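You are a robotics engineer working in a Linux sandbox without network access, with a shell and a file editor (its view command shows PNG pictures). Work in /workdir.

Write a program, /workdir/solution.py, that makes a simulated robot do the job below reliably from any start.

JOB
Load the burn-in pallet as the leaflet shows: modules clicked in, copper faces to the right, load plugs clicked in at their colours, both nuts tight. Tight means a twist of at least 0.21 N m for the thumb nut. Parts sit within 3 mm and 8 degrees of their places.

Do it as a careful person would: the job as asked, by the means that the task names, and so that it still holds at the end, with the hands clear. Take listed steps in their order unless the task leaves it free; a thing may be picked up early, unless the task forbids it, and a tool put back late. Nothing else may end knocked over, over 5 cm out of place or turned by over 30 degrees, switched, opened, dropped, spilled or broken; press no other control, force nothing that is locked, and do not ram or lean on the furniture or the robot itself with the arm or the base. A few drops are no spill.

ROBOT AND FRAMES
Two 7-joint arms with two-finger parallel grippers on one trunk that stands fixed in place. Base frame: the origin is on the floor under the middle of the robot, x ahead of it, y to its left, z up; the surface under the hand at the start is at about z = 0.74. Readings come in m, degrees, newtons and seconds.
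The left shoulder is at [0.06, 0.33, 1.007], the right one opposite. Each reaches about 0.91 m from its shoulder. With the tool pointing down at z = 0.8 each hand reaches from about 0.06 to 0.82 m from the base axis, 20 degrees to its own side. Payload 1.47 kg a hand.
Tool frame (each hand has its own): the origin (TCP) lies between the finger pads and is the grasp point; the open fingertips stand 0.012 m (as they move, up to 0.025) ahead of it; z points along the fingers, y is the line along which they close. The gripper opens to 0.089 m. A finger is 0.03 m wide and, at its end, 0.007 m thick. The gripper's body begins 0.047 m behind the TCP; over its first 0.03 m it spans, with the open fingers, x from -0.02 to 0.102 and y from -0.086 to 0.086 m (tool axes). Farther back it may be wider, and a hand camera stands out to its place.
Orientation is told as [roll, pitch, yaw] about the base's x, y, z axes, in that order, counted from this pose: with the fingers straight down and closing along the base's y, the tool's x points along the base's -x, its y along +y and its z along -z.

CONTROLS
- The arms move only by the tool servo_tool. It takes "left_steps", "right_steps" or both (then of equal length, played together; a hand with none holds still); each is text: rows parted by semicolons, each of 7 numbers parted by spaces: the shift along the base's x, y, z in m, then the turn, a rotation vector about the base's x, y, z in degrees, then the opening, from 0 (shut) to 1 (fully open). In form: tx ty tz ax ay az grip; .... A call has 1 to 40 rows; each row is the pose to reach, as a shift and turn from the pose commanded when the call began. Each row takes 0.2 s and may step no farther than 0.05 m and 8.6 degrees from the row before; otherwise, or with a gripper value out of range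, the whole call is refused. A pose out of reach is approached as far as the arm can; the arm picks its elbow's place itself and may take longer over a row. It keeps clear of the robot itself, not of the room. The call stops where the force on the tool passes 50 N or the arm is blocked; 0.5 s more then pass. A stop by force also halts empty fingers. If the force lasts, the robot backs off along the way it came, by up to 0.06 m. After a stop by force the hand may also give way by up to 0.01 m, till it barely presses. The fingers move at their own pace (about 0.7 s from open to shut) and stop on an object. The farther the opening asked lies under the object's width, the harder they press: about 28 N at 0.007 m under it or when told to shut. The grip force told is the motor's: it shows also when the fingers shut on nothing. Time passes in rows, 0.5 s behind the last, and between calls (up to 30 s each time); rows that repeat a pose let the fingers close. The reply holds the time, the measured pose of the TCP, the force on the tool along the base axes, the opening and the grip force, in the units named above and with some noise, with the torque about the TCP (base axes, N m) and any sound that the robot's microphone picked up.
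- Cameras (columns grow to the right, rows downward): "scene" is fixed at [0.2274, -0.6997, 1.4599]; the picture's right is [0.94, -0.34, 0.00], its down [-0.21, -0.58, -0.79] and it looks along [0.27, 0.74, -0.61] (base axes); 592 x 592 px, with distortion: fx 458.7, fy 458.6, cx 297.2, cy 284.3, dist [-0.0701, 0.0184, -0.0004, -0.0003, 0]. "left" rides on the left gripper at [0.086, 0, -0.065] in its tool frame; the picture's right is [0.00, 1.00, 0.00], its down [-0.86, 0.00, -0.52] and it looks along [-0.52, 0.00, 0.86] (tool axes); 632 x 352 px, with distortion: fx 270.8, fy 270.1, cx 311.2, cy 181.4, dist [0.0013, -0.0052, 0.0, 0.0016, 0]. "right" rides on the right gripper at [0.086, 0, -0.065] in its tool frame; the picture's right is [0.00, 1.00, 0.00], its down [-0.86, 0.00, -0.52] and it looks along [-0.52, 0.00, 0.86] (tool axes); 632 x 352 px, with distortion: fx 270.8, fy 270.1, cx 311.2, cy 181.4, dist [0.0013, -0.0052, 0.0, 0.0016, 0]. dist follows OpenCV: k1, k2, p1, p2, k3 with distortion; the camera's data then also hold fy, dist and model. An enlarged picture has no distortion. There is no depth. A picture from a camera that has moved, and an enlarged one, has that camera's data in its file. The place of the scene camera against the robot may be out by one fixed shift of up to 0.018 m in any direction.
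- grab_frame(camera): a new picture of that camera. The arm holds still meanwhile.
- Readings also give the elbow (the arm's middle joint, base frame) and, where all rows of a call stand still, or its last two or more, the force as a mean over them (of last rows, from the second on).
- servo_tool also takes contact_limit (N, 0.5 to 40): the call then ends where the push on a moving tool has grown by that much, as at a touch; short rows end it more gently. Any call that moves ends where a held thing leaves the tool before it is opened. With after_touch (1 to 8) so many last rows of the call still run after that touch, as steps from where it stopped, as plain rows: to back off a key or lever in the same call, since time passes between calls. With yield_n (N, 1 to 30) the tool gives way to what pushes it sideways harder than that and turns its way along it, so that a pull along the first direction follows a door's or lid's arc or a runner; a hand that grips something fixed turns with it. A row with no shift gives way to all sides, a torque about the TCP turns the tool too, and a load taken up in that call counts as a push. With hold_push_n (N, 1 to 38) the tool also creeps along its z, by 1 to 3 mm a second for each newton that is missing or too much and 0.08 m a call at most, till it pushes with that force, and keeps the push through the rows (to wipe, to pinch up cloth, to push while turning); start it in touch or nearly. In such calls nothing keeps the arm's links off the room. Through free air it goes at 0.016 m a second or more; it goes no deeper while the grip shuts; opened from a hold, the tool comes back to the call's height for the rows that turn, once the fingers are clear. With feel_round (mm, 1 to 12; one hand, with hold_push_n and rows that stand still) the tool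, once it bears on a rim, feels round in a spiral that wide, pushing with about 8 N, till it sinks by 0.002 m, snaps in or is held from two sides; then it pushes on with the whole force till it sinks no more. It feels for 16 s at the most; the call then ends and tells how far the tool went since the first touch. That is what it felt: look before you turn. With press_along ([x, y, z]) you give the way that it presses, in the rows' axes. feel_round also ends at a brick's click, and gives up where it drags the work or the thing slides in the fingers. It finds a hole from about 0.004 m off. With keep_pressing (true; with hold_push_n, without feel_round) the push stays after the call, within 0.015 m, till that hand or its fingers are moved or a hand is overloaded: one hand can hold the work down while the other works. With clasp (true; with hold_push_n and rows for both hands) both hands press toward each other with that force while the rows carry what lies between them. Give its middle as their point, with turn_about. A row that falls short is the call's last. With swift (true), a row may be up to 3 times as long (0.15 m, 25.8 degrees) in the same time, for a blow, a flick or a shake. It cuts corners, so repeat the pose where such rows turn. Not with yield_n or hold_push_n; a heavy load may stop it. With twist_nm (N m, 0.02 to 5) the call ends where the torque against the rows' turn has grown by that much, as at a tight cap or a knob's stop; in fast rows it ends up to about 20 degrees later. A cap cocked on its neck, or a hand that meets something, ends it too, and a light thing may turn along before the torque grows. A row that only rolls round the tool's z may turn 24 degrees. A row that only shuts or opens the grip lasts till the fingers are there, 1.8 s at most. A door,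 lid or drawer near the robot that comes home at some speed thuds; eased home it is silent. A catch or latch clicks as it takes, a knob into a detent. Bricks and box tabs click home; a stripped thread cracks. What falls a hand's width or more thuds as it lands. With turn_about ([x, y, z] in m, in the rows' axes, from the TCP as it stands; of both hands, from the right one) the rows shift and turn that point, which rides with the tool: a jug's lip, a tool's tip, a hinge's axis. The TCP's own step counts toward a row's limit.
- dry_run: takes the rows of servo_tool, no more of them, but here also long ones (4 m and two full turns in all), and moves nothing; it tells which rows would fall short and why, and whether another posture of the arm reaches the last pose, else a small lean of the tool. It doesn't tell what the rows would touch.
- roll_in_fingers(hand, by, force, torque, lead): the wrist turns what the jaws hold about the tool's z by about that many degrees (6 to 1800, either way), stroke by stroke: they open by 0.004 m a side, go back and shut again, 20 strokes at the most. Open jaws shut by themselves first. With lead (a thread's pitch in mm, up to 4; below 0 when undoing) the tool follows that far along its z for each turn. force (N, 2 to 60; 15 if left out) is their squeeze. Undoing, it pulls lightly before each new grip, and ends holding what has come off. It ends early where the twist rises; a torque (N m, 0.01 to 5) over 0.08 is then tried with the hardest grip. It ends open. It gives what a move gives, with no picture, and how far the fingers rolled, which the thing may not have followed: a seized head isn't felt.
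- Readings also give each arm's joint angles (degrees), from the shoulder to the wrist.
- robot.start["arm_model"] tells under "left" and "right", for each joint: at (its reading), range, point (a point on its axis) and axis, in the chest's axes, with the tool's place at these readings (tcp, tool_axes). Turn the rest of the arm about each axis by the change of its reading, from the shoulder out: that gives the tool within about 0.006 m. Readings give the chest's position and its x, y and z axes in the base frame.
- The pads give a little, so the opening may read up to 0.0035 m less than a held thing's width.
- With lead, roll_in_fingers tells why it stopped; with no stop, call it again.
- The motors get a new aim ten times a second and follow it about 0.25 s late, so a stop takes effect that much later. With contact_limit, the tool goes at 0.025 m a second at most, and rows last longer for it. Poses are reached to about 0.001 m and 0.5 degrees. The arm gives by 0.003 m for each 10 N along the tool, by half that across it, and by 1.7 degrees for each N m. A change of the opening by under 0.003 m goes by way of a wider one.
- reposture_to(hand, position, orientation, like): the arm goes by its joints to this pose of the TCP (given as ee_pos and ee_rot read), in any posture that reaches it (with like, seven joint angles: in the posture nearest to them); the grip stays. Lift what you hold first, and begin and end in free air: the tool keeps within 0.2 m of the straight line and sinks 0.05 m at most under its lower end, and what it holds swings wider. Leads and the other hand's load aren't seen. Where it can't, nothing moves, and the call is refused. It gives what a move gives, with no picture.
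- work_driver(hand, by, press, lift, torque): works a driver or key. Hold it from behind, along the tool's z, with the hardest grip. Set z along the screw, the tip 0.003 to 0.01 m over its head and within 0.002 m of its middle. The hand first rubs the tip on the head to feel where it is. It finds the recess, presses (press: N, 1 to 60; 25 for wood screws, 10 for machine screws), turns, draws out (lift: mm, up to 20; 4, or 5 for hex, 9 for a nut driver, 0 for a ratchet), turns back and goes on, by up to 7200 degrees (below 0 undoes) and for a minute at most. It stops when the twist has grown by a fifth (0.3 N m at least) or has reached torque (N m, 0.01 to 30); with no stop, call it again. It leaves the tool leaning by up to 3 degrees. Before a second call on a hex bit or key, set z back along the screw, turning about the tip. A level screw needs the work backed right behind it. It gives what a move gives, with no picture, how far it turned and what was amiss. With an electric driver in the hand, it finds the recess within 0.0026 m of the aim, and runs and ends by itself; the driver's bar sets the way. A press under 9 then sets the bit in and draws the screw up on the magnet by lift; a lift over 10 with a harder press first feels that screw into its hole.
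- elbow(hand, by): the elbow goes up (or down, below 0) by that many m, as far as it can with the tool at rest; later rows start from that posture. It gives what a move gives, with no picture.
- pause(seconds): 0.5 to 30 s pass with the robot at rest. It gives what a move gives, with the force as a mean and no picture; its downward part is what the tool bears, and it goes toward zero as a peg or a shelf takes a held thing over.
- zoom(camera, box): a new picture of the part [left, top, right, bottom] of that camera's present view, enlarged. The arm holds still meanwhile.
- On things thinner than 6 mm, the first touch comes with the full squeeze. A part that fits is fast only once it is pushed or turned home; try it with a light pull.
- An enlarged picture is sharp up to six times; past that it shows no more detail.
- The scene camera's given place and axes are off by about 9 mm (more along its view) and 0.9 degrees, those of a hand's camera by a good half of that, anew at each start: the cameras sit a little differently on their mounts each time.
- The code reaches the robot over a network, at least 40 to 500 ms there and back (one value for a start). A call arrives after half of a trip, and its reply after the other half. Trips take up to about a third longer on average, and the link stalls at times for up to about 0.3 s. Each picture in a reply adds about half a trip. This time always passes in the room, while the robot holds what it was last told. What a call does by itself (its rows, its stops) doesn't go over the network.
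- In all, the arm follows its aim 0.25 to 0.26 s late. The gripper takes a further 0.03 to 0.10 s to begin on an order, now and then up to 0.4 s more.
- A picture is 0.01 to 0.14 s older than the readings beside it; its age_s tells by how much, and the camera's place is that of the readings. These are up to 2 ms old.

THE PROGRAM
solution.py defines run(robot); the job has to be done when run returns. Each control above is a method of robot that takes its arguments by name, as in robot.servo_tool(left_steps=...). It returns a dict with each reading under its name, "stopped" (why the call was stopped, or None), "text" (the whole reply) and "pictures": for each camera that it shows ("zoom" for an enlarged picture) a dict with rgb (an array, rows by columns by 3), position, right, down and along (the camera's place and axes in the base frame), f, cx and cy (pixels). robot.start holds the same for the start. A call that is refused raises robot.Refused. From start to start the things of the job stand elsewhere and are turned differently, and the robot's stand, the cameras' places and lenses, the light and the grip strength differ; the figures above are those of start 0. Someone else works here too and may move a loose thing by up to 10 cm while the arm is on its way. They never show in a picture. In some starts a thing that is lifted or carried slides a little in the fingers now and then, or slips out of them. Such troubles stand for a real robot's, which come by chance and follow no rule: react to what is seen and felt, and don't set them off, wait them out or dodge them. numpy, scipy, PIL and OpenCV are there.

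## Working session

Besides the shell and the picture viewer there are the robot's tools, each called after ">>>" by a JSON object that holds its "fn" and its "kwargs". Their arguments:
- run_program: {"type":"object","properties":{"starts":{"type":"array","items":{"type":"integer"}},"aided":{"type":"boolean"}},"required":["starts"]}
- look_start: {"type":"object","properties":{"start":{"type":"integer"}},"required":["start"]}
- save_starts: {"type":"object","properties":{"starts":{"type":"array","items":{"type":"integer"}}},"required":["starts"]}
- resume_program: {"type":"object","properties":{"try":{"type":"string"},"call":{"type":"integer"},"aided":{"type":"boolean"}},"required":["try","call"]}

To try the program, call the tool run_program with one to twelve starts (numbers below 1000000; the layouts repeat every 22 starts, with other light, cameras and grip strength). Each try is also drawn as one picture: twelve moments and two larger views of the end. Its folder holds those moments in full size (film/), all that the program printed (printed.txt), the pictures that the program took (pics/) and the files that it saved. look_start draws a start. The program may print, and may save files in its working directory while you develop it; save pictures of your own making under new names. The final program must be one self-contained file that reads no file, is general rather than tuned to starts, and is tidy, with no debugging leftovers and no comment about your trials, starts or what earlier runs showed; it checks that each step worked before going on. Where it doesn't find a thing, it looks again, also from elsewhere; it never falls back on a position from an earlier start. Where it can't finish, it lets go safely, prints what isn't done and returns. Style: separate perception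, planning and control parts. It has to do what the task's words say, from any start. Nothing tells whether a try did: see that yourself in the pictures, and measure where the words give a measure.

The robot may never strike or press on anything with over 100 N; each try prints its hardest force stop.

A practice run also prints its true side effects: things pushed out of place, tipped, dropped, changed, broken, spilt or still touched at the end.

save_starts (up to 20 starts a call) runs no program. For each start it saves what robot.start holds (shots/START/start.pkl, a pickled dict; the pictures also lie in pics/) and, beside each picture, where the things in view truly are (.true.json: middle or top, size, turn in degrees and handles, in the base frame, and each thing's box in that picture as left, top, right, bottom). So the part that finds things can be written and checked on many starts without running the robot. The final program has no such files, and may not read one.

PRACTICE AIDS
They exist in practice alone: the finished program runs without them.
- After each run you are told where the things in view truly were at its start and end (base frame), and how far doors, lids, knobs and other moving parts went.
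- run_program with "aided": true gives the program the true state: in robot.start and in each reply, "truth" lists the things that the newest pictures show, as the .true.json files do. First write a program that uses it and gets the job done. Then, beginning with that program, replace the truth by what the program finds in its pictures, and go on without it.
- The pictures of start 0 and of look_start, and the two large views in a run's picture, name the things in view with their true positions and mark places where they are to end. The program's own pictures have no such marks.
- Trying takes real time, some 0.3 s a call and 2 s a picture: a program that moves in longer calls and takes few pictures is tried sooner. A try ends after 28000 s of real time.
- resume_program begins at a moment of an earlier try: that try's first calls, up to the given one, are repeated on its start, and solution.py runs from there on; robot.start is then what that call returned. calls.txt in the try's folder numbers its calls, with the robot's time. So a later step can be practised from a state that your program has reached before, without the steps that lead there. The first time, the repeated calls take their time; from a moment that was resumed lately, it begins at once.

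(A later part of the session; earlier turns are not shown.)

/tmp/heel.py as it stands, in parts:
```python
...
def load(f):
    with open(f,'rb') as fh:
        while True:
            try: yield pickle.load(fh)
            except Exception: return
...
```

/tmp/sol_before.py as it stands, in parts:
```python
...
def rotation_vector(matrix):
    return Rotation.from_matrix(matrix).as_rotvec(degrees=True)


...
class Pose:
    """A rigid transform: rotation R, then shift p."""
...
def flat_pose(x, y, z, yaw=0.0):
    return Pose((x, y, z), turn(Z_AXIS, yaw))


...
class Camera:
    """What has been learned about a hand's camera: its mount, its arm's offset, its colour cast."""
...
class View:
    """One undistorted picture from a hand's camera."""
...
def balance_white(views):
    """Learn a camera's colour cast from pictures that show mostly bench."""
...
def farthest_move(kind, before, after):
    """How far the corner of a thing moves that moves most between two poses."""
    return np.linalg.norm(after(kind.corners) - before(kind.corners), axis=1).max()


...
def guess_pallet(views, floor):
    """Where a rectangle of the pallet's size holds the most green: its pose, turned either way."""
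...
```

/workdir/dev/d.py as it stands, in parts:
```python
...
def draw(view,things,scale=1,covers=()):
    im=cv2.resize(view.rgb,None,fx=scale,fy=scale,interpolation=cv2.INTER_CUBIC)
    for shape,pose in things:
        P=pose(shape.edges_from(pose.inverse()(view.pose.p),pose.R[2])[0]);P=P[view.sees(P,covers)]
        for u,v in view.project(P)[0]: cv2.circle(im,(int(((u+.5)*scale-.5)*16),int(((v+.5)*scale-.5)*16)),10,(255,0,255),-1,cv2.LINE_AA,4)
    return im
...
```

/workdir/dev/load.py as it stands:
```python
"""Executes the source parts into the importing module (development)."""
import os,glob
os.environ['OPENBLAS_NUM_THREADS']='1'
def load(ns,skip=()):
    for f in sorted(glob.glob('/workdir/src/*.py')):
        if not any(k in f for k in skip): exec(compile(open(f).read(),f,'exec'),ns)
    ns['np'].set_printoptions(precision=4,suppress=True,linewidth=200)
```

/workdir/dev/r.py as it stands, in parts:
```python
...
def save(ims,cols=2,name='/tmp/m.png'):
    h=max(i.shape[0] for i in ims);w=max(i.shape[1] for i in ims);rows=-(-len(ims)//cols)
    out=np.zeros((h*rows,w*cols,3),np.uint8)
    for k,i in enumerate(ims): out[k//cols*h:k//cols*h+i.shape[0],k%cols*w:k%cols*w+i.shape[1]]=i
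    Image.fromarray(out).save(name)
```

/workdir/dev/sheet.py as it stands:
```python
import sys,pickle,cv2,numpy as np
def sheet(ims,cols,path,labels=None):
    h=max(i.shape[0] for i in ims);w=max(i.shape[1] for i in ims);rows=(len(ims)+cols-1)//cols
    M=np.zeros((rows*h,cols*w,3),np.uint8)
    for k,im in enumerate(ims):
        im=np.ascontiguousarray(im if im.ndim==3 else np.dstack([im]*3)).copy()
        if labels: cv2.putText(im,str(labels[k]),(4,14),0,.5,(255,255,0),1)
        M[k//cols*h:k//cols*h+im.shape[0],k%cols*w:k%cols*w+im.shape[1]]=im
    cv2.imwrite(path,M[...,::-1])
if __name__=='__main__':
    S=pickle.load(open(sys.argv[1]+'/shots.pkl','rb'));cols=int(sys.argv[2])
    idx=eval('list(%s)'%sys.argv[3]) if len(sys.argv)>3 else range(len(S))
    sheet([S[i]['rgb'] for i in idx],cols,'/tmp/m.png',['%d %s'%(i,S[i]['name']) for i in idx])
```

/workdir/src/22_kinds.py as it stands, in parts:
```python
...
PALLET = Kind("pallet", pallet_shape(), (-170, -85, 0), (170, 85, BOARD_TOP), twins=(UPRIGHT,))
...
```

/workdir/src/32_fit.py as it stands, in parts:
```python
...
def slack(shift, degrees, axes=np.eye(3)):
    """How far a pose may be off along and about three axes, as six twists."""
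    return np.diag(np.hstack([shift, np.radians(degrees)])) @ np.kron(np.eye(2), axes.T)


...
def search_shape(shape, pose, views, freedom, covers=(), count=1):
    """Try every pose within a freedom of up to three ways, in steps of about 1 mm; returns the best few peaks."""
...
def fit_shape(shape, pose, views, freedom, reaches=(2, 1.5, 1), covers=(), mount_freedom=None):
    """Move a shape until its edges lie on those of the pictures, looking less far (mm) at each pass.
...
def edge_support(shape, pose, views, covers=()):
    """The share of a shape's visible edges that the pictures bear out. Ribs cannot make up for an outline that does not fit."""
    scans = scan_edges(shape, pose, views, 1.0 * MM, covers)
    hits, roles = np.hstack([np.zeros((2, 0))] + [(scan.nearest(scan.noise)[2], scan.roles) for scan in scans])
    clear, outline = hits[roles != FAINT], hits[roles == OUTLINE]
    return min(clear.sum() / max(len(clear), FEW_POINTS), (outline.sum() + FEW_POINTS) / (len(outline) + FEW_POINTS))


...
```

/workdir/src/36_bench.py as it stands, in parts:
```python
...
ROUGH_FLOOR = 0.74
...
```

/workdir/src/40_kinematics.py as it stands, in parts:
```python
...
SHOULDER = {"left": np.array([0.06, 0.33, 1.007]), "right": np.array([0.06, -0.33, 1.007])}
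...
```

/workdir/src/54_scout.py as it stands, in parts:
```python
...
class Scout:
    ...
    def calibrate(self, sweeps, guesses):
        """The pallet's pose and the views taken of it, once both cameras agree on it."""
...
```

```bash
cd /workdir && cp -al runs/036_* keep/ && cat src/30_views.py src/32_fit.py; ls runs/036_start22014/pics | head -40 | tr '\n' ' '
```

```text
# =============================================================================
# Perception: pictures
# =============================================================================

NOMINAL_CAMERA = Pose((0.08625, 0.0, -0.0641), [(0, -0.8558, -0.5173), (1, 0, 0), (0, -0.5173, 0.8558)])
BENCH_TINT = np.array([0.84, 1.0, 1.14])
WEAK_EDGE = 3.0

# Ranges of hue (degrees), saturation, and brightness against the picture's median.
TONES = {
    "black": ((-20, 340), (0.0, 1.0), (0.0, 0.38)),
    "dull": ((-20, 340), (0.0, 0.45), (0.0, 0.75)),
    "white": ((-20, 340), (0.0, 0.13), (0.8, 9.0)),
    "grey": ((-20, 340), (0.0, 0.17), (0.35, 9.0)),
    "bench": ((180, 235), (0.12, 0.42), (0.4, 9.0)),
    "copper": ((8, 40), (0.3, 1.0), (0.2, 2.2)),
    "green": ((115, 175), (0.35, 1.0), (0.25, 9.0)),
    "blue": ((205, 240), (0.48, 1.0), (0.15, 9.0)),
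    "red": ((-20, 10), (0.35, 1.0), (0.18, 9.0)),
    "orange": ((10, 35), (0.4, 1.0), (0.22, 9.0)),
    "yellow": ((35, 70), (0.4, 1.0), (0.22, 9.0)),
}
MIXED_TONES = {"plug": (*COLOURS, "grey"), "metal": ("grey", "black", "dull")}


def own_tone(tone, colour):
    """The tone of a spot on a part, where the colour of a plug may be known."""
    return tone if tone != "plug" or not colour else "grey" if colour == "white" else colour


def has_tone(hsv, tone):
    if tone in MIXED_TONES:
        return np.any([has_tone(hsv, part) for part in MIXED_TONES[tone]], axis=0)
    low, high = np.transpose(TONES[tone])
    return ((hsv >= low) & (hsv <= high)).all(axis=-1)


def edge_directions(image):
    """The direction across edges, from rows toward columns, as complex numbers of twice the angle; near 1 at clear edges."""
    down, across = cv2.Sobel(image, -1, 0, 1, scale=1 / 8), cv2.Sobel(image, -1, 1, 0, scale=1 / 8)
    dd, aa, da = (cv2.transform(product, np.ones((1, 3))) for product in (down * down, across * across, down * across))
    return (dd - aa + 2j * da) / (dd + aa + 3 * (2 * WEAK_EDGE) ** 2)


@dataclass
class Camera:
    """What has been learned about a hand's camera: its mount, its arm's offset, its colour cast."""
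    mount: Pose = field(default_factory=Pose)
    shift: np.ndarray = field(default_factory=lambda: np.zeros(3))
    gains: np.ndarray = field(default_factory=lambda: np.ones(3))


class View:
    """One undistorted picture from a hand's camera."""

    def __init__(self, picture, camera, width):
        self.rgb, self.camera, self.width = picture["rgb"], camera, width
        self.f, self.centre = picture["f"], np.array([picture["cx"], picture["cy"]])
        self.size = np.array(self.rgb.shape[1::-1])
        u, _, v = np.linalg.svd(np.column_stack([picture[axis] for axis in ("right", "down", "along")]))
        self.told = Pose(picture["position"], u @ v)

    @property
    def pose(self):
        return self.told.shifted(self.camera.shift) * self.camera.mount

    @property
    def tool(self):
        return self.told.shifted(self.camera.shift) * NOMINAL_CAMERA.inverse()

    @cached_property
    def level(self):
        return max(np.median(self.rgb[..., 1][self.clear]), 1.0)

    def project(self, points):
        """Pixels and depths of points."""
        local = self.pose.inverse()(points)
        depth = np.maximum(local[..., 2], 1e-3)
        return self.centre + self.f * local[..., :2] / depth[..., None], depth

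    def lift(self, pixels, height):
        """The points at a height that pixels show."""
        rays = np.insert((pixels - self.centre) / self.f, 2, 1.0, axis=-1) @ self.pose.R.T
        return self.pose.p + rays * ((height - self.pose.p[2]) / np.minimum(rays[..., 2:], -0.05))

    def sees(self, points, covers=()):
        """Which points lie in the picture, hidden neither by the fingers nor by the covers (pose, boxes)."""
        pixels, _ = self.project(points)
        seen = ((pixels > 3) & (pixels < self.size - 4)).all(axis=1)
        for pose, boxes in ((self.tool, finger_boxes(self.width)), *covers):
            inverse = pose.inverse()
            seen[seen] = ~hidden_by_boxes(inverse(points[seen]), inverse(self.pose.p), boxes)
        return seen

    def sample(self, image, pixels):
        return cv2.remap(image, np.float32(pixels), None, cv2.INTER_LINEAR, borderMode=cv2.BORDER_REPLICATE)

    def balanced(self, rgb):
        """Colours of this picture as hue, saturation and brightness, free of cast and exposure."""
        gains = self.camera.gains
        hsv = cv2.cvtColor(np.float32(np.minimum(rgb * gains, 255 * gains.min()) / self.level), cv2.COLOR_RGB2HSV)
        hsv[..., 0] = (hsv[..., 0] + 20) % 360 - 20
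        return hsv

    @property
    def smooth(self):
        return cv2.GaussianBlur(np.float32(self.rgb), None, 0.7)

    @property
    def hsv(self):
        return self.balanced(cv2.GaussianBlur(self.rgb, None, 1.0))

    @property
    def edge_pixels(self):
        return cv2.Canny(np.uint8(self.smooth), 20, 40, L2gradient=True) > 0

    def cells(self, points):
        """The rows and columns where points show; beyond the picture, those of its border."""
        columns, rows = np.moveaxis(np.int32(np.clip(self.project(points)[0] + 0.5, 0, self.size - 1)), -1, 0)
        return rows, columns

    def lookup(self, values, points):
        return values[self.cells(points)]

    def across(self, points, tangents):
        """The direction across edges through some points, from rows toward columns, as complex numbers."""
        normals = np.cross(tangents, points - self.pose.p) @ self.pose.R[:, :2]
        return normals[..., 1] + 1j * normals[..., 0] + 1e-9

    def edge_agreement(self, directions, points, tangents):
        """How well an image of edge directions agrees with edges through some points, from -1 to 1."""
        across = self.across(points, tangents)
        return (self.lookup(directions, points) * across.conj() / across).real

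    def colours_at(self, points):
        return self.balanced(self.sample(self.rgb, self.project(points)[0][None]))[0]

    def outline(self, corners):
        """A mask of the convex hull of some points."""
        hull = cv2.convexHull(np.int32(np.clip(self.project(corners)[0], -9999, 9999)))
        return cv2.fillConvexPoly(np.zeros(self.rgb.shape[:2], np.uint8), hull, 1) > 0

    @property
    def fingers(self):
        return np.any([self.outline(self.tool(corners_of(low - 0.002, high + 0.002))) for low, high in finger_boxes(self.width)], axis=0)

    @cached_property
    def clear(self):
        """A mask of the pixels that look down past the fingers."""
        across, down = ((np.arange(count) - centre) / self.f for count, centre in zip(self.size, self.centre))
        rise = self.pose.R[2]
        return (rise[0] * across + rise[1] * down[:, None] + rise[2] < -0.2) & ~self.fingers


def balance_white(views):
    """Learn a camera's colour cast from pictures that show mostly bench."""
    pixels = np.vstack([view.rgb[view.clear][::17] for view in views]) + 1.0
    tints = pixels / pixels[:, 1:2]
    tint = np.median(tints, axis=0)
    for _ in range(3):
        tint = np.median(tints[np.abs(tints - tint).max(axis=1) < 0.06], axis=0)
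    views[0].camera.gains = BENCH_TINT / tint


def viewing_pose(target, distance, yaw, tilt, rise=0.0):
    """The tool pose from which the camera sees a point in the middle of its picture, or higher by a slope."""
    camera = Pose(R=tool_rotation(yaw, tilt)) * NOMINAL_CAMERA
    return Pose(target - camera(distance * unit((0, -rise, 1))), tool_rotation(yaw, tilt))
# =============================================================================
# Perception: fitting shapes to edges
# =============================================================================

EDGE_STEP = 0.5
GAMMA = 1.8
FEW_POINTS = 20


def slack(shift, degrees, axes=np.eye(3)):
    """How far a pose may be off along and about three axes, as six twists."""
    return np.diag(np.hstack([shift, np.radians(degrees)])) @ np.kron(np.eye(2), axes.T)


class EdgeScan:
    """The edges that a picture shows on short lines across the edges of a shape.

    Each row belongs to one visible point of the shape: where on its line edges peak (offsets, m) and
    how clearly (weights), and how the point moves along the line with a twist of shape or camera.
    """

    def __init__(self, shape, pose, view, reach, covers):
        camera = view.pose
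        points, tangents, across, contrast, roles = shape.edges_from(pose.inverse()(camera.p), pose.R[2])
        seen = view.sees(pose(points), covers)
        self.count = seen.sum()
        if not self.count:
            return
        points, self.roles = pose(points[seen]), roles[seen]
        normals = unit(np.cross(tangents[seen] @ pose.R.T, points - camera.p))
        normals *= np.where(dot(normals, across[seen] @ pose.R.T) < 0, -1.0, 1.0)[:, None]
        self.motion = np.hstack([normals, np.cross(points - pose.p, normals),
                                 -normals @ camera.R, -np.cross(points - camera.p, normals) @ camera.R])
        pixels, depth = view.project(points)
        in_picture = normals @ camera.R[:, :2]
        self.pixel = depth / view.f * np.linalg.norm(in_picture, axis=1)
        self.noise = np.hypot(0.6 * self.pixel, 0.4 * MM)
        self.reach = np.maximum(reach, 1.6 * self.pixel)
        self._find_peaks(view, pixels, unit(in_picture), contrast[seen, None])

    def _find_peaks(self, view, pixels, normals, contrast):
        half = int(np.median(self.reach / self.pixel) / EDGE_STEP) + 6
        steps = EDGE_STEP * np.arange(-half, half + 1)
        lines, sideways = pixels[:, None] + steps[:, None] * normals[:, None], normals[:, None, ::-1] * (-1, 1)
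        profile = sum(np.float32(view.sample(view.rgb, lines + k * sideways)) for k in (-1, 0, 1)) / 3
        slopes = ndimage.gaussian_filter1d([profile ** GAMMA, profile], 0.8 / EDGE_STEP, axis=2, order=1) / EDGE_STEP
        light, clearness = np.where(contrast != 0, np.maximum(contrast * slopes.mean(axis=3), 0), np.sqrt(dot(slopes, slopes) / 3))
        before, here, after, clearness = light[:, :-2], light[:, 1:-1], light[:, 2:], clearness[:, 1:-1]
        between = np.clip(0.5 * (before - after) / np.minimum(before - 2 * here + after, -1e-6), -1, 1)
        self.offsets = (steps[1:-1] + EDGE_STEP * between) * self.pixel[:, None]
        self.weights = ((here > before) & (here >= after)) * clearness ** 2 / (clearness ** 2 + WEAK_EDGE ** 2)

    def nearest(self, spread):
        """For each point the offset and weight of the clearest edge, allowing for its distance."""
        merit = self.weights * np.exp(-0.5 * (self.offsets / spread[:, None]) ** 2)
        best = (np.arange(self.count), merit.argmax(axis=1))
        return self.offsets[best], self.weights[best], merit[best]

    def votes(self, twists):
        """How many points would lie on an edge after each twist of the shape."""
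        spread = self.noise / self.pixel / EDGE_STEP
        field = ndimage.gaussian_filter1d(self.weights, np.median(spread), axis=1) * np.median(spread)
        steps = (self.motion[:, :6] / (self.pixel[:, None] * EDGE_STEP)) @ twists.T + field.shape[1] / 2
        return np.take_along_axis(field, np.clip(steps.astype(int), 0, field.shape[1] - 1), axis=1).sum(axis=0)


def scan_edges(shape, pose, views, reach, covers):
    return [scan for scan in (EdgeScan(shape, pose, view, reach, covers) for view in views) if scan.count]


def search_shape(shape, pose, views, freedom, covers=(), count=1):
    """Try every pose within a freedom of up to three ways, in steps of about 1 mm; returns the best few peaks."""
    ways = freedom[freedom.any(axis=1)]
    travel = np.linalg.norm(ways[:, :3], axis=1) + np.linalg.norm(ways[:, 3:], axis=1) * shape.radius
    ticks = [np.linspace(-1, 1, 2 * min(int(t / MM), 10) + 3) for t in travel]
    shares = np.stack(np.meshgrid(*ticks, indexing="ij"), axis=-1).reshape(-1, len(ticks))
    scans = scan_edges(shape, pose, views, np.linalg.norm(travel), covers)
    votes = (1e-3 + sum(scan.votes(shares @ ways) for scan in scans)) * (1 - 0.02 * dot(shares, shares))
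    highest = ndimage.maximum_filter(votes.reshape([len(tick) for tick in ticks]), 3).ravel()
    peaks = np.flatnonzero((votes == highest) & (votes > 0.8 * votes.max()))
    return [pose.nudged(shares[peak] @ ways) for peak in peaks[np.argsort(-votes[peaks])[:count]]]


def fit_shape(shape, pose, views, freedom, reaches=(2, 1.5, 1), covers=(), mount_freedom=None):
    """Move a shape until its edges lie on those of the pictures, looking less far (mm) at each pass.

    With a mount freedom, the mount of the views' camera is corrected as well.
    """
    twists = np.zeros((12, 12))
    twists[:6, :6], twists[6:, 6:] = freedom, 0 if mount_freedom is None else mount_freedom
    moved = np.zeros(12)
    for reach in np.array(reaches) * MM:
        scans = scan_edges(shape, pose, views, reach, covers)
        if not scans:
            break
        error, weight, _ = np.hstack([scan.nearest(0.7 * scan.reach) for scan in scans])
        noise, scale = np.hstack([(scan.noise, 0.3 * scan.reach) for scan in scans])
        jacobian, step = np.vstack([scan.motion for scan in scans]) @ twists.T, np.zeros(12)
        for _ in range(6):
            weighted = jacobian.T * (weight / noise ** 2 / (1 + ((error - jacobian @ step) / scale) ** 2))
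            step = np.linalg.solve(weighted @ jacobian + np.eye(12), weighted @ error - moved)
        moved += step
        pose = pose.nudged((step @ twists)[:6])
        if mount_freedom is not None:
            views[0].camera.mount = views[0].camera.mount * Pose().nudged((step @ twists)[6:])
    return pose


def edge_support(shape, pose, views, covers=()):
    """The share of a shape's visible edges that the pictures bear out. Ribs cannot make up for an outline that does not fit."""
    scans = scan_edges(shape, pose, views, 1.0 * MM, covers)
    hits, roles = np.hstack([np.zeros((2, 0))] + [(scan.nearest(scan.noise)[2], scan.roles) for scan in scans])
    clear, outline = hits[roles != FAINT], hits[roles == OUTLINE]
    return min(clear.sum() / max(len(clear), FEW_POINTS), (outline.sum() + FEW_POINTS) / (len(outline) + FEW_POINTS))


def tone_support(shape, pose, views, covers=(), colour=""):
    """The share of a shape's visible spots that have their colour."""
    good, total = 1.0, 1.0
    for view in views:
        points, tones = shape.spots_from(pose.inverse()(view.pose.p))
        seen = view.sees(pose(points), covers)
        if seen.any():
            hsv, tones = view.colours_at(pose(points[seen])), tones[seen]
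            own = np.any([(tones == tone) & has_tone(hsv, own_tone(tone, colour)) for tone in set(tones)], axis=0)
            good += (own | (shape.mirrors & has_tone(hsv, "bench"))).sum()
            total += seen.sum()
    return good / total
000_left.json 000_left.png 000_right.json 000_right.png 000_scene.json 000_scene.png 005_zoom.json 005_zoom.png 007_zoom.json 007_zoom.png 010_zoom.json 010_zoom.png 012_zoom.json 012_zoom.png 014_zoom.json 014_zoom.png 017_zoom.json 017_zoom.png 022_zoom.json 022_zoom.png 024_zoom.json 024_zoom.png 026_zoom.json 026_zoom.png 029_zoom.json 029_zoom.png 031_zoom.json 031_zoom.png 033_zoom.json 033_zoom.png 036_zoom.json 036_zoom.png 038_zoom.json 038_zoom.png 041_zoom.json 041_zoom.png 043_zoom.json 043_zoom.png 049_zoom.json 049_zoom.png 
```

```bash
cd /workdir && cat src/34_detect.py; cat dev/sheet2.py; python3 dev/sheet2.py runs/036_start22014 0 50
```

```text
# =============================================================================
# Perception: finding things
# =============================================================================

AREA = ((0.15, -0.75), (1.05, 0.85))


class Chart:
    """A square grid over a piece of the bench; rows run along x, columns along y."""

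    def __init__(self, low, high, cell):
        self.low, self.cell = np.array(low[:2], float), cell
        self.shape = tuple(np.int32(np.ceil((np.array(high[:2]) - self.low) / cell)))

    def cells(self, points):
        return (np.asarray(points)[..., :2] - self.low) / self.cell

    def places(self, cells):
        return self.low + np.asarray(cells) * self.cell

    def lookup(self, values, points):
        rows, columns = np.moveaxis(np.clip(np.int32(self.cells(points) + 0.5), 0, np.array(self.shape) - 1), -1, 0)
        return values[rows, columns]

    def points(self):
        return self.places(np.dstack(np.indices(self.shape)))

    def draw(self, values, corners, value, margin):
        """Fill the convex outline of some corners, grown by a margin."""
        outline = cv2.convexHull(np.int32(16 * self.cells(corners)[:, ::-1]))
        cv2.fillConvexPoly(values, outline, value, shift=4)
        cv2.polylines(values, [outline], True, value, max(1, round(2 * margin / self.cell)), shift=4)

    def flatten(self, view, image, height, border=cv2.BORDER_REPLICATE):
        """An image of a view, laid onto a level plane."""
        inverse = view.pose.inverse()
        lens = np.array([(view.f, 0, view.centre[0]), (0, view.f, view.centre[1]), (0, 0, 1)])
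        plane = np.column_stack([self.cell * inverse.R[:, 1], self.cell * inverse.R[:, 0], inverse((*self.low, height))])
        flags = cv2.INTER_LINEAR | cv2.WARP_INVERSE_MAP
        return cv2.warpPerspective(image, lens @ plane, self.shape[::-1], flags=flags, borderMode=border)

    def marked(self, view, mask, height):
        """The cells of a level plane that lie well inside a mask of a view."""
        return cv2.erode(self.flatten(view, np.uint8(mask), height, cv2.BORDER_CONSTANT), np.ones((3, 3))) > 0

    def fused_edges(self, views, height):
        """The direction across edges on a level plane, fused over views."""
        total, weight = np.zeros(self.shape, np.complex64), np.zeros(self.shape, np.float32)
        for view in views:
            seen = self.marked(view, view.clear, height)
            total += seen * edge_directions(self.flatten(view, view.smooth, height))
            weight += seen
        return total / (weight + 0.2)


class Matcher:
    """Slides patterns of weighted cells over a chart's values."""

    def __init__(self, values):
        self.shape = values.shape
        self.spectrum = fft.fft2(np.complex64(values), [fft.next_fast_len(count + 40) for count in self.shape])

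    def match(self, cells, weights):
        pattern = np.zeros_like(self.spectrum)
        np.add.at(pattern, tuple((np.int32(np.round(cells[:, :2])) % pattern.shape).T), weights)
        return fft.ifft2(self.spectrum * fft.fft2(pattern).conj()).real[:self.shape[0], :self.shape[1]]


def disc(radius):
    return cv2.getStructuringElement(cv2.MORPH_ELLIPSE, (2 * int(radius) + 1,) * 2)


def outline_from_above(kind):
    """A resting thing's pose about the middle of its top, and that top's edge points, directions and height."""
    pose = kind.resting(kind.rests[0], 0, 0, 0, 0)
    points, tangents, *_ = kind.shape.edges_from(pose.inverse()(100 * Z_AXIS))
    points, tangents = pose(points), tangents @ pose.R.T
    height = np.median(points[:, 2])
    level, near = (np.abs(points[:, 2] - height) < limit for limit in (0.002, 0.01))
    middle = (points[level].min(axis=0) + points[level].max(axis=0)) / 2 * (1, 1, 0)
    return pose.shifted(-middle), points[near] - middle, np.arctan2(tangents[near, 1], tangents[near, 0]), height


def candidates(kind, views, chart, floor, allowed, count):
    """Places where the edges in the pictures match the top of a resting thing: its poses there, turned each way."""
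    pose, points, directions, height = outline_from_above(kind)
    edges = Matcher(chart.fused_edges(views, floor + height))
    yaws = np.linspace(0, 180, min(int(kind.shape.radius / chart.cell) + 8, 60), endpoint=False)
    turns = (0, 90, 180, 270) if kind in (PLUG, SINK) else (0, 180)
    if kind.is_round:
        yaws = turns = [0.0]
    elif kind is PLUG:
        yaws = np.hstack([yaws, yaws + 180])
    best, best_yaw = np.zeros(chart.shape, np.float32), np.zeros(chart.shape)
    for yaw in yaws:
        across = -np.exp(2j * (directions + np.radians(yaw)))
        score = edges.match(points @ turn(Z_AXIS, yaw).T / chart.cell, across / len(across))
        best_yaw[score > best], best = yaw, np.maximum(score, best)
    best *= allowed
    peaks = np.argwhere((best == ndimage.maximum_filter(best, 9)) & (best > 0.12))
    peaks = peaks[np.argsort(-best[tuple(peaks.T)])[:count]]
    return [[flat_pose(*chart.places(cell), floor, best_yaw[tuple(cell)] + more) * pose for more in turns]
            for cell in peaks]


def views_of(point, views, count, covers=()):
    """The few views that show a point best."""
    views = [view for view in views if view.sees(point[None], covers)[0]]
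    return sorted(views, key=lambda view: np.linalg.norm(view.pose.p - point))[:count]


def level_slack(kind, pose, shift, degrees):
    """The freedom of a thing that may slide and turn on the bench."""
    is_upright_rod = kind.is_round and abs(pose.R[2, 2]) > 0.5
    return slack((shift, shift, 0), (0, 0, 0 if is_upright_rod else min(degrees, np.degrees(1.5 * shift / kind.shape.radius))))


def settle_on_edges(kind, pose, views, covers=(), shift=0.008, degrees=8.0):
    """The nearby pose, at the same height, that best fits the pictures; and how well it does."""
    freedom = level_slack(kind, pose, shift, degrees)
    fitted = fit_shape(kind.shape, search_shape(kind.shape, pose, views, freedom, covers)[0], views, freedom, covers=covers)
    return fitted, edge_support(kind.shape, fitted, views, covers) * tone_support(kind.shape, fitted, views, covers)


def refit(kind, pose, views, covers, shift, degrees):
    """The pose of a thing that probably has not moved, and how well it fits, allowing for shadows on it."""
    freedom, fits = level_slack(kind, pose, shift, degrees), []
    for start in (pose, *search_shape(kind.shape, pose, views, freedom, covers, count=3)):
        fitted = fit_shape(kind.shape, start, views, freedom, covers=covers)
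        edges = edge_support(kind.shape, fitted, views, covers)
        fits.append((edges - 0.06 * min(farthest_move(kind, pose, fitted) / 0.003, 1.0), edges, fitted))
    _, edges, fitted = max(fits, key=lambda fit: fit[0])
    return fitted, edges * (1 + tone_support(kind.shape, fitted, views, covers)) / 2


def farthest_move(kind, before, after):
    """How far the corner of a thing moves that moves most between two poses."""
    return np.linalg.norm(after(kind.corners) - before(kind.corners), axis=1).max()


def detect(kind, views, chart, floor, allowed, count, covers):
    """Likely poses of a kind of thing that lies as usual, each with how well it fits."""
    found = []
    for poses in candidates(kind, views, chart, floor, allowed, 25 * count):
        near = views_of(poses[0](kind.middle), views, 4, covers)
        poses = [pose for pose in poses if near and tone_support(kind.shape, pose, near, covers) > 0.4]
        if poses:
            found.append(max((settle_on_edges(kind, pose, near, covers) for pose in poses), key=lambda fit: fit[1]))
        if len(found) >= 2 * count + 3:
            break
    return found


def guess_pallet(views, floor):
    """Where a rectangle of the pallet's size holds the most green: its pose, turned either way."""
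    chart, height = Chart(*AREA, 0.004), floor + BOARD_TOP * MM
    green = sum(np.float32(chart.marked(view, has_tone(view.hsv, "green") & view.clear, height)) for view in views)
    seen = sum(np.float32(chart.marked(view, view.clear, height)) for view in views)
    share, guesses = Matcher(np.minimum(2 * green / np.maximum(seen, 1), 1)), []
    points = np.array(list(grid(range(-188, 189, 4), range(-104, 105, 4), [0])))
    weights = np.where((np.abs(points) < PALLET.high).all(axis=1), 1.0, -1.0)
    for yaw in range(0, 180, 2):
        score = share.match(points @ turn(Z_AXIS, yaw).T * MM / chart.cell, weights)
        guesses.append((score.max(), *chart.places(np.unravel_index(score.argmax(), score.shape)), yaw))
    _, x, y, yaw = max(guesses)
    return [flat_pose(x, y, floor, yaw + more) for more in (0, 180)]


def calibrate(guesses, close_views, other_views):
    """Correct a camera's mount on the pallet; returns the pallet's pose and how well it fits."""
    fits = []
    for guess in guesses:
        close_views[0].camera.mount = Pose()
        pose = search_shape(PALLET.shape, guess, close_views[:1], slack((0.016, 0.016, 0), (0, 0, 3)))[0]
        for views, reaches in ((close_views, (12, 10, 8, 6, 6, 4, 4, 3, 2, 2)), (close_views + other_views, (2, 1.5, 1))):
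            pose = fit_shape(PALLET.shape, pose, views, slack((0.02, 0.02, 0.005), (0, 0, 5)), reaches,
                             mount_freedom=slack((0.005,) * 3, (0.6,) * 3))
        fits.append((edge_support(PALLET.shape, pose, close_views), pose, close_views[0].camera.mount))
    support, pose, close_views[0].camera.mount = max(fits, key=lambda fit: fit[0])
    return pose, support


def read_labels(pallet, views):
    """The socket that belongs to each colour, from the labels on the pallet."""
    votes = []
    for x in SLOT_X:
        label = pallet(np.array(list(grid((x - 10, x, x + 10), [LABEL_Y - 2], [BOARD_TOP]))) * MM)
        seen = [(view, label[view.sees(label, [(pallet, PALLET.shape.solids)])]) for view in views]
        hsv = np.vstack([np.zeros((1, 3))] + [view.colours_at(spots) for view, spots in seen if len(spots)])
        votes.append([has_tone(hsv, colour).mean() for colour in COLOURS])
    return {COLOURS[colour]: SLOT_X[socket] for socket, colour in zip(*linear_sum_assignment(votes, maximize=True))}


def right_way_round(kind, pose, views, covers):
    """A module's pose, turned by half if the white clip on its top shows at the opposite corner. Others stay as they are."""
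    if kind is not MODULE:
        return pose
    corners = [pose(MODULE_CLIP * (side, side, 1)) for side in SIDES]
    views = [view for view in views if view.sees(np.vstack(corners), [(pose, kind.shape.solids), *covers]).all()]
    opposite, clip = (sum(view.colours_at(corner)[:, 2].sum() for view in views) for corner in corners)
    return pose * Pose(R=HALF_TURN) if opposite > 1.4 * clip else pose


def plug_colour(pose, views, covers):
    return max(COLOURS, key=lambda colour: tone_support(PLUG.shape, pose, views, covers, colour))
import sys,glob,numpy as np,cv2,os
from PIL import Image
d=sys.argv[1];a,b=int(sys.argv[2]),int(sys.argv[3]);cols=int(sys.argv[4]) if len(sys.argv)>4 else 6
fs=[f for f in sorted(glob.glob(d+'/pics/*_zoom.png'),key=lambda p:int(os.path.basename(p).split('_')[0])) if a<=int(os.path.basename(f).split('_')[0])<=b]
w=1896//cols;h=w*352//632
ims=[]
for f in fs:
    im=cv2.resize(np.array(Image.open(f).convert('RGB')),(w,h),interpolation=cv2.INTER_AREA);cv2.putText(im,os.path.basename(f).split('_')[0],(4,16),0,.6,(255,255,0),2);ims.append(im)
while len(ims)%cols: ims.append(0*ims[0])
Image.fromarray(np.vstack([np.hstack(ims[i:i+cols]) for i in range(0,len(ims),cols)])).save('/tmp/sheet.png');print(len(fs))
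17
```

View /tmp/sheet.png

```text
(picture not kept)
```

```bash
cd /workdir/dev && cat > c1.py <<'EOF'
from d import *
import glob,json,os
from PIL import Image
def pics(name):
    d=(glob.glob('/workdir/keep/'+name)+glob.glob('/workdir/runs/'+name))[0]
    return sorted(glob.glob(d+'/pics/*_zoom.json'),key=lambda p:int(os.path.basename(p).split('_')[0]))
def mk(p,cam,width=0.0):
    pic=json.load(open(p));pic['rgb']=np.array(Image.open(p[:-4]+'png').convert('RGB'));return View(pic,cam,width)
def first(name):
    fs=pics(name);cams={h:Camera() for h in SHOULDER}
    sweeps={'left':[mk(p,cams['left']) for p in fs[:6]],'right':[mk(p,cams['right']) for p in fs[6:12]]}
    close={'right':[mk(p,cams['right']) for p in fs[12:16]],'left':[mk(p,cams['left']) for p in fs[16:20]]}
    for v in sweeps.values(): balance_white(v)
    return sweeps,close,cams
if __name__=='__main__':
  for name in sys.argv[1:]:
    sweeps,close,cams=first(name)
    guesses=guess_pallet(sum(sweeps.values(),[]),ROUGH_FLOOR);print(name,len(pics(name)),'guess',guesses[0].p,guesses[0].yaw)
    fits={}
    for h in ('right','left'):
        fits[h],s=calibrate(guesses,close[h],sweeps[h]);guesses=[fits[h]]
        print('  ',h,fits[h].p*1e3,round(fits[h].yaw,2),'support %.2f'%s,'mount',cams[h].mount.p*1e3,rotation_vector(cams[h].mount.R),'f',close[h][0].f,close[h][0].centre)
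    print('   gap %.1f'%(1e3*farthest_move(PALLET,*fits.values())))
EOF
OMP_NUM_THREADS=1 python3 -u c1.py 036_start22014 036_start22008 036_start22006; ls ../runs/036_start22014/pics | grep -c zoom.png
```

```text
036_start22014 60 guess [ 0.546 -0.03   0.74 ] 89.99999999999999
   right [542.3029 -37.6953 740.2414] -90.63 support 0.85 mount [-1.9751 -5.5592 11.5586] [-0.0971  0.1619 -0.2341] f 264.4 [313. 181.]
   left [544.6952 -28.8001 738.6772] -98.52 support 0.26 mount [16.4855 -3.3538 -4.6626] [-1.3608 -4.2839  6.5265] f 264.4 [313. 181.]
   gap 32.6
036_start22008 166 guess [ 0.602 -0.034  0.74 ] 88.0
   right [600.5204 -29.5614 740.4985] -92.47 support 0.84 mount [-6.4805  0.3665 -9.5187] [-0.4202  0.642  -0.1092] f 264.4 [313. 181.]
   left [599.8881 -28.8478 739.4628] -92.52 support 0.85 mount [1.6394 0.4268 6.6192] [0.0134 0.0232 0.1656] f 264.4 [313. 181.]
   gap 1.5
036_start22006 174 guess [ 0.582 -0.018  0.74 ] 89.99999999999999
   right [583.0102 -19.4251 740.3247] -90.0 support 0.85 mount [0.4445 3.4213 5.3414] [ 0.1865  0.3537 -0.0575] f 264.4 [313. 181.]
   left [583.0334 -20.305  739.1757] -89.99 support 0.79 mount [ 0.911  -4.2894  8.0205] [ 0.1246 -0.1316  0.224 ] f 264.4 [313. 181.]
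   gap 1.5
60
```

```bash
cd /workdir/dev && cat > c2.py <<'EOF'
from c1 import *
from r import save
sweeps,close,cams=first('036_start22014')
P=flat_pose(.5423,-.0377,.7402,-90.63)
ims=[draw(v,[(PALLET.shape,P)],1.5) for v in close['left']]
save(ims)
for k in range(4):
    cams['left'].mount=Pose()
    V=close['left']
    pose=search_shape(PALLET.shape,P,V[k:k+1],slack((0.016, 0.016, 0), (0, 0, 3)))[0]
    print(k,'search',(pose.p-P.p)*1e3,pose.yaw)
    for start in (pose,P):
        cams['left'].mount=Pose();t0=time.time()
        q=fit_shape(PALLET.shape,start,V,slack((0.02, 0.02, 0.005), (0, 0, 5)),(12, 10, 8, 6, 6, 4, 4, 3, 2, 2),mount_freedom=slack((0.005,) * 3, (0.6,) * 3))
        print('    ',(q.p-P.p)*1e3,round(q.yaw,2),'%.2f'%edge_support(PALLET.shape,q,V),cams['left'].mount.p*1e3,rotation_vector(cams['left'].mount.R),'%.1fs'%(time.time()-t0))
EOF
OMP_NUM_THREADS=1 python3 -u c2.py
```

```text
0 search [-1.4545  2.9091  0.    ] -90.93
     [ 0.4053  0.5056 -0.5021] -90.5 0.85 [ -5.8308   4.623  -14.3192] [-0.3175  0.2685 -0.0396] 0.7s
     [ 0.4056  0.5063 -0.5017] -90.5 0.85 [ -5.8327   4.6245 -14.3187] [-0.3173  0.2688 -0.0397] 0.4s
1 search [ 2.9091 -2.9091  0.    ] -90.63000000000001
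     [ 0.4056  0.5063 -0.5017] -90.5 0.85 [ -5.8328   4.6245 -14.3187] [-0.3173  0.2688 -0.0397] 0.5s
     [ 0.4056  0.5063 -0.5017] -90.5 0.85 [ -5.8327   4.6245 -14.3187] [-0.3173  0.2688 -0.0397] 1.0s
2 search [  8.7273 -10.1818   0.    ] -90.93
     [ 0.4052  0.5055 -0.502 ] -90.5 0.85 [ -5.8305   4.6226 -14.3195] [-0.3176  0.2685 -0.0396] 0.8s
     [ 0.4056  0.5063 -0.5017] -90.5 0.85 [ -5.8327   4.6245 -14.3187] [-0.3173  0.2688 -0.0397] 0.8s
3 search [-2.9091  4.3636  0.    ] -91.23000000000002
     [ 0.4053  0.5056 -0.5021] -90.5 0.85 [ -5.8309   4.6229 -14.3192] [-0.3175  0.2685 -0.0396] 0.7s
     [ 0.4056  0.5063 -0.5017] -90.5 0.85 [ -5.8327   4.6245 -14.3187] [-0.3173  0.2688 -0.0397] 0.5s
```

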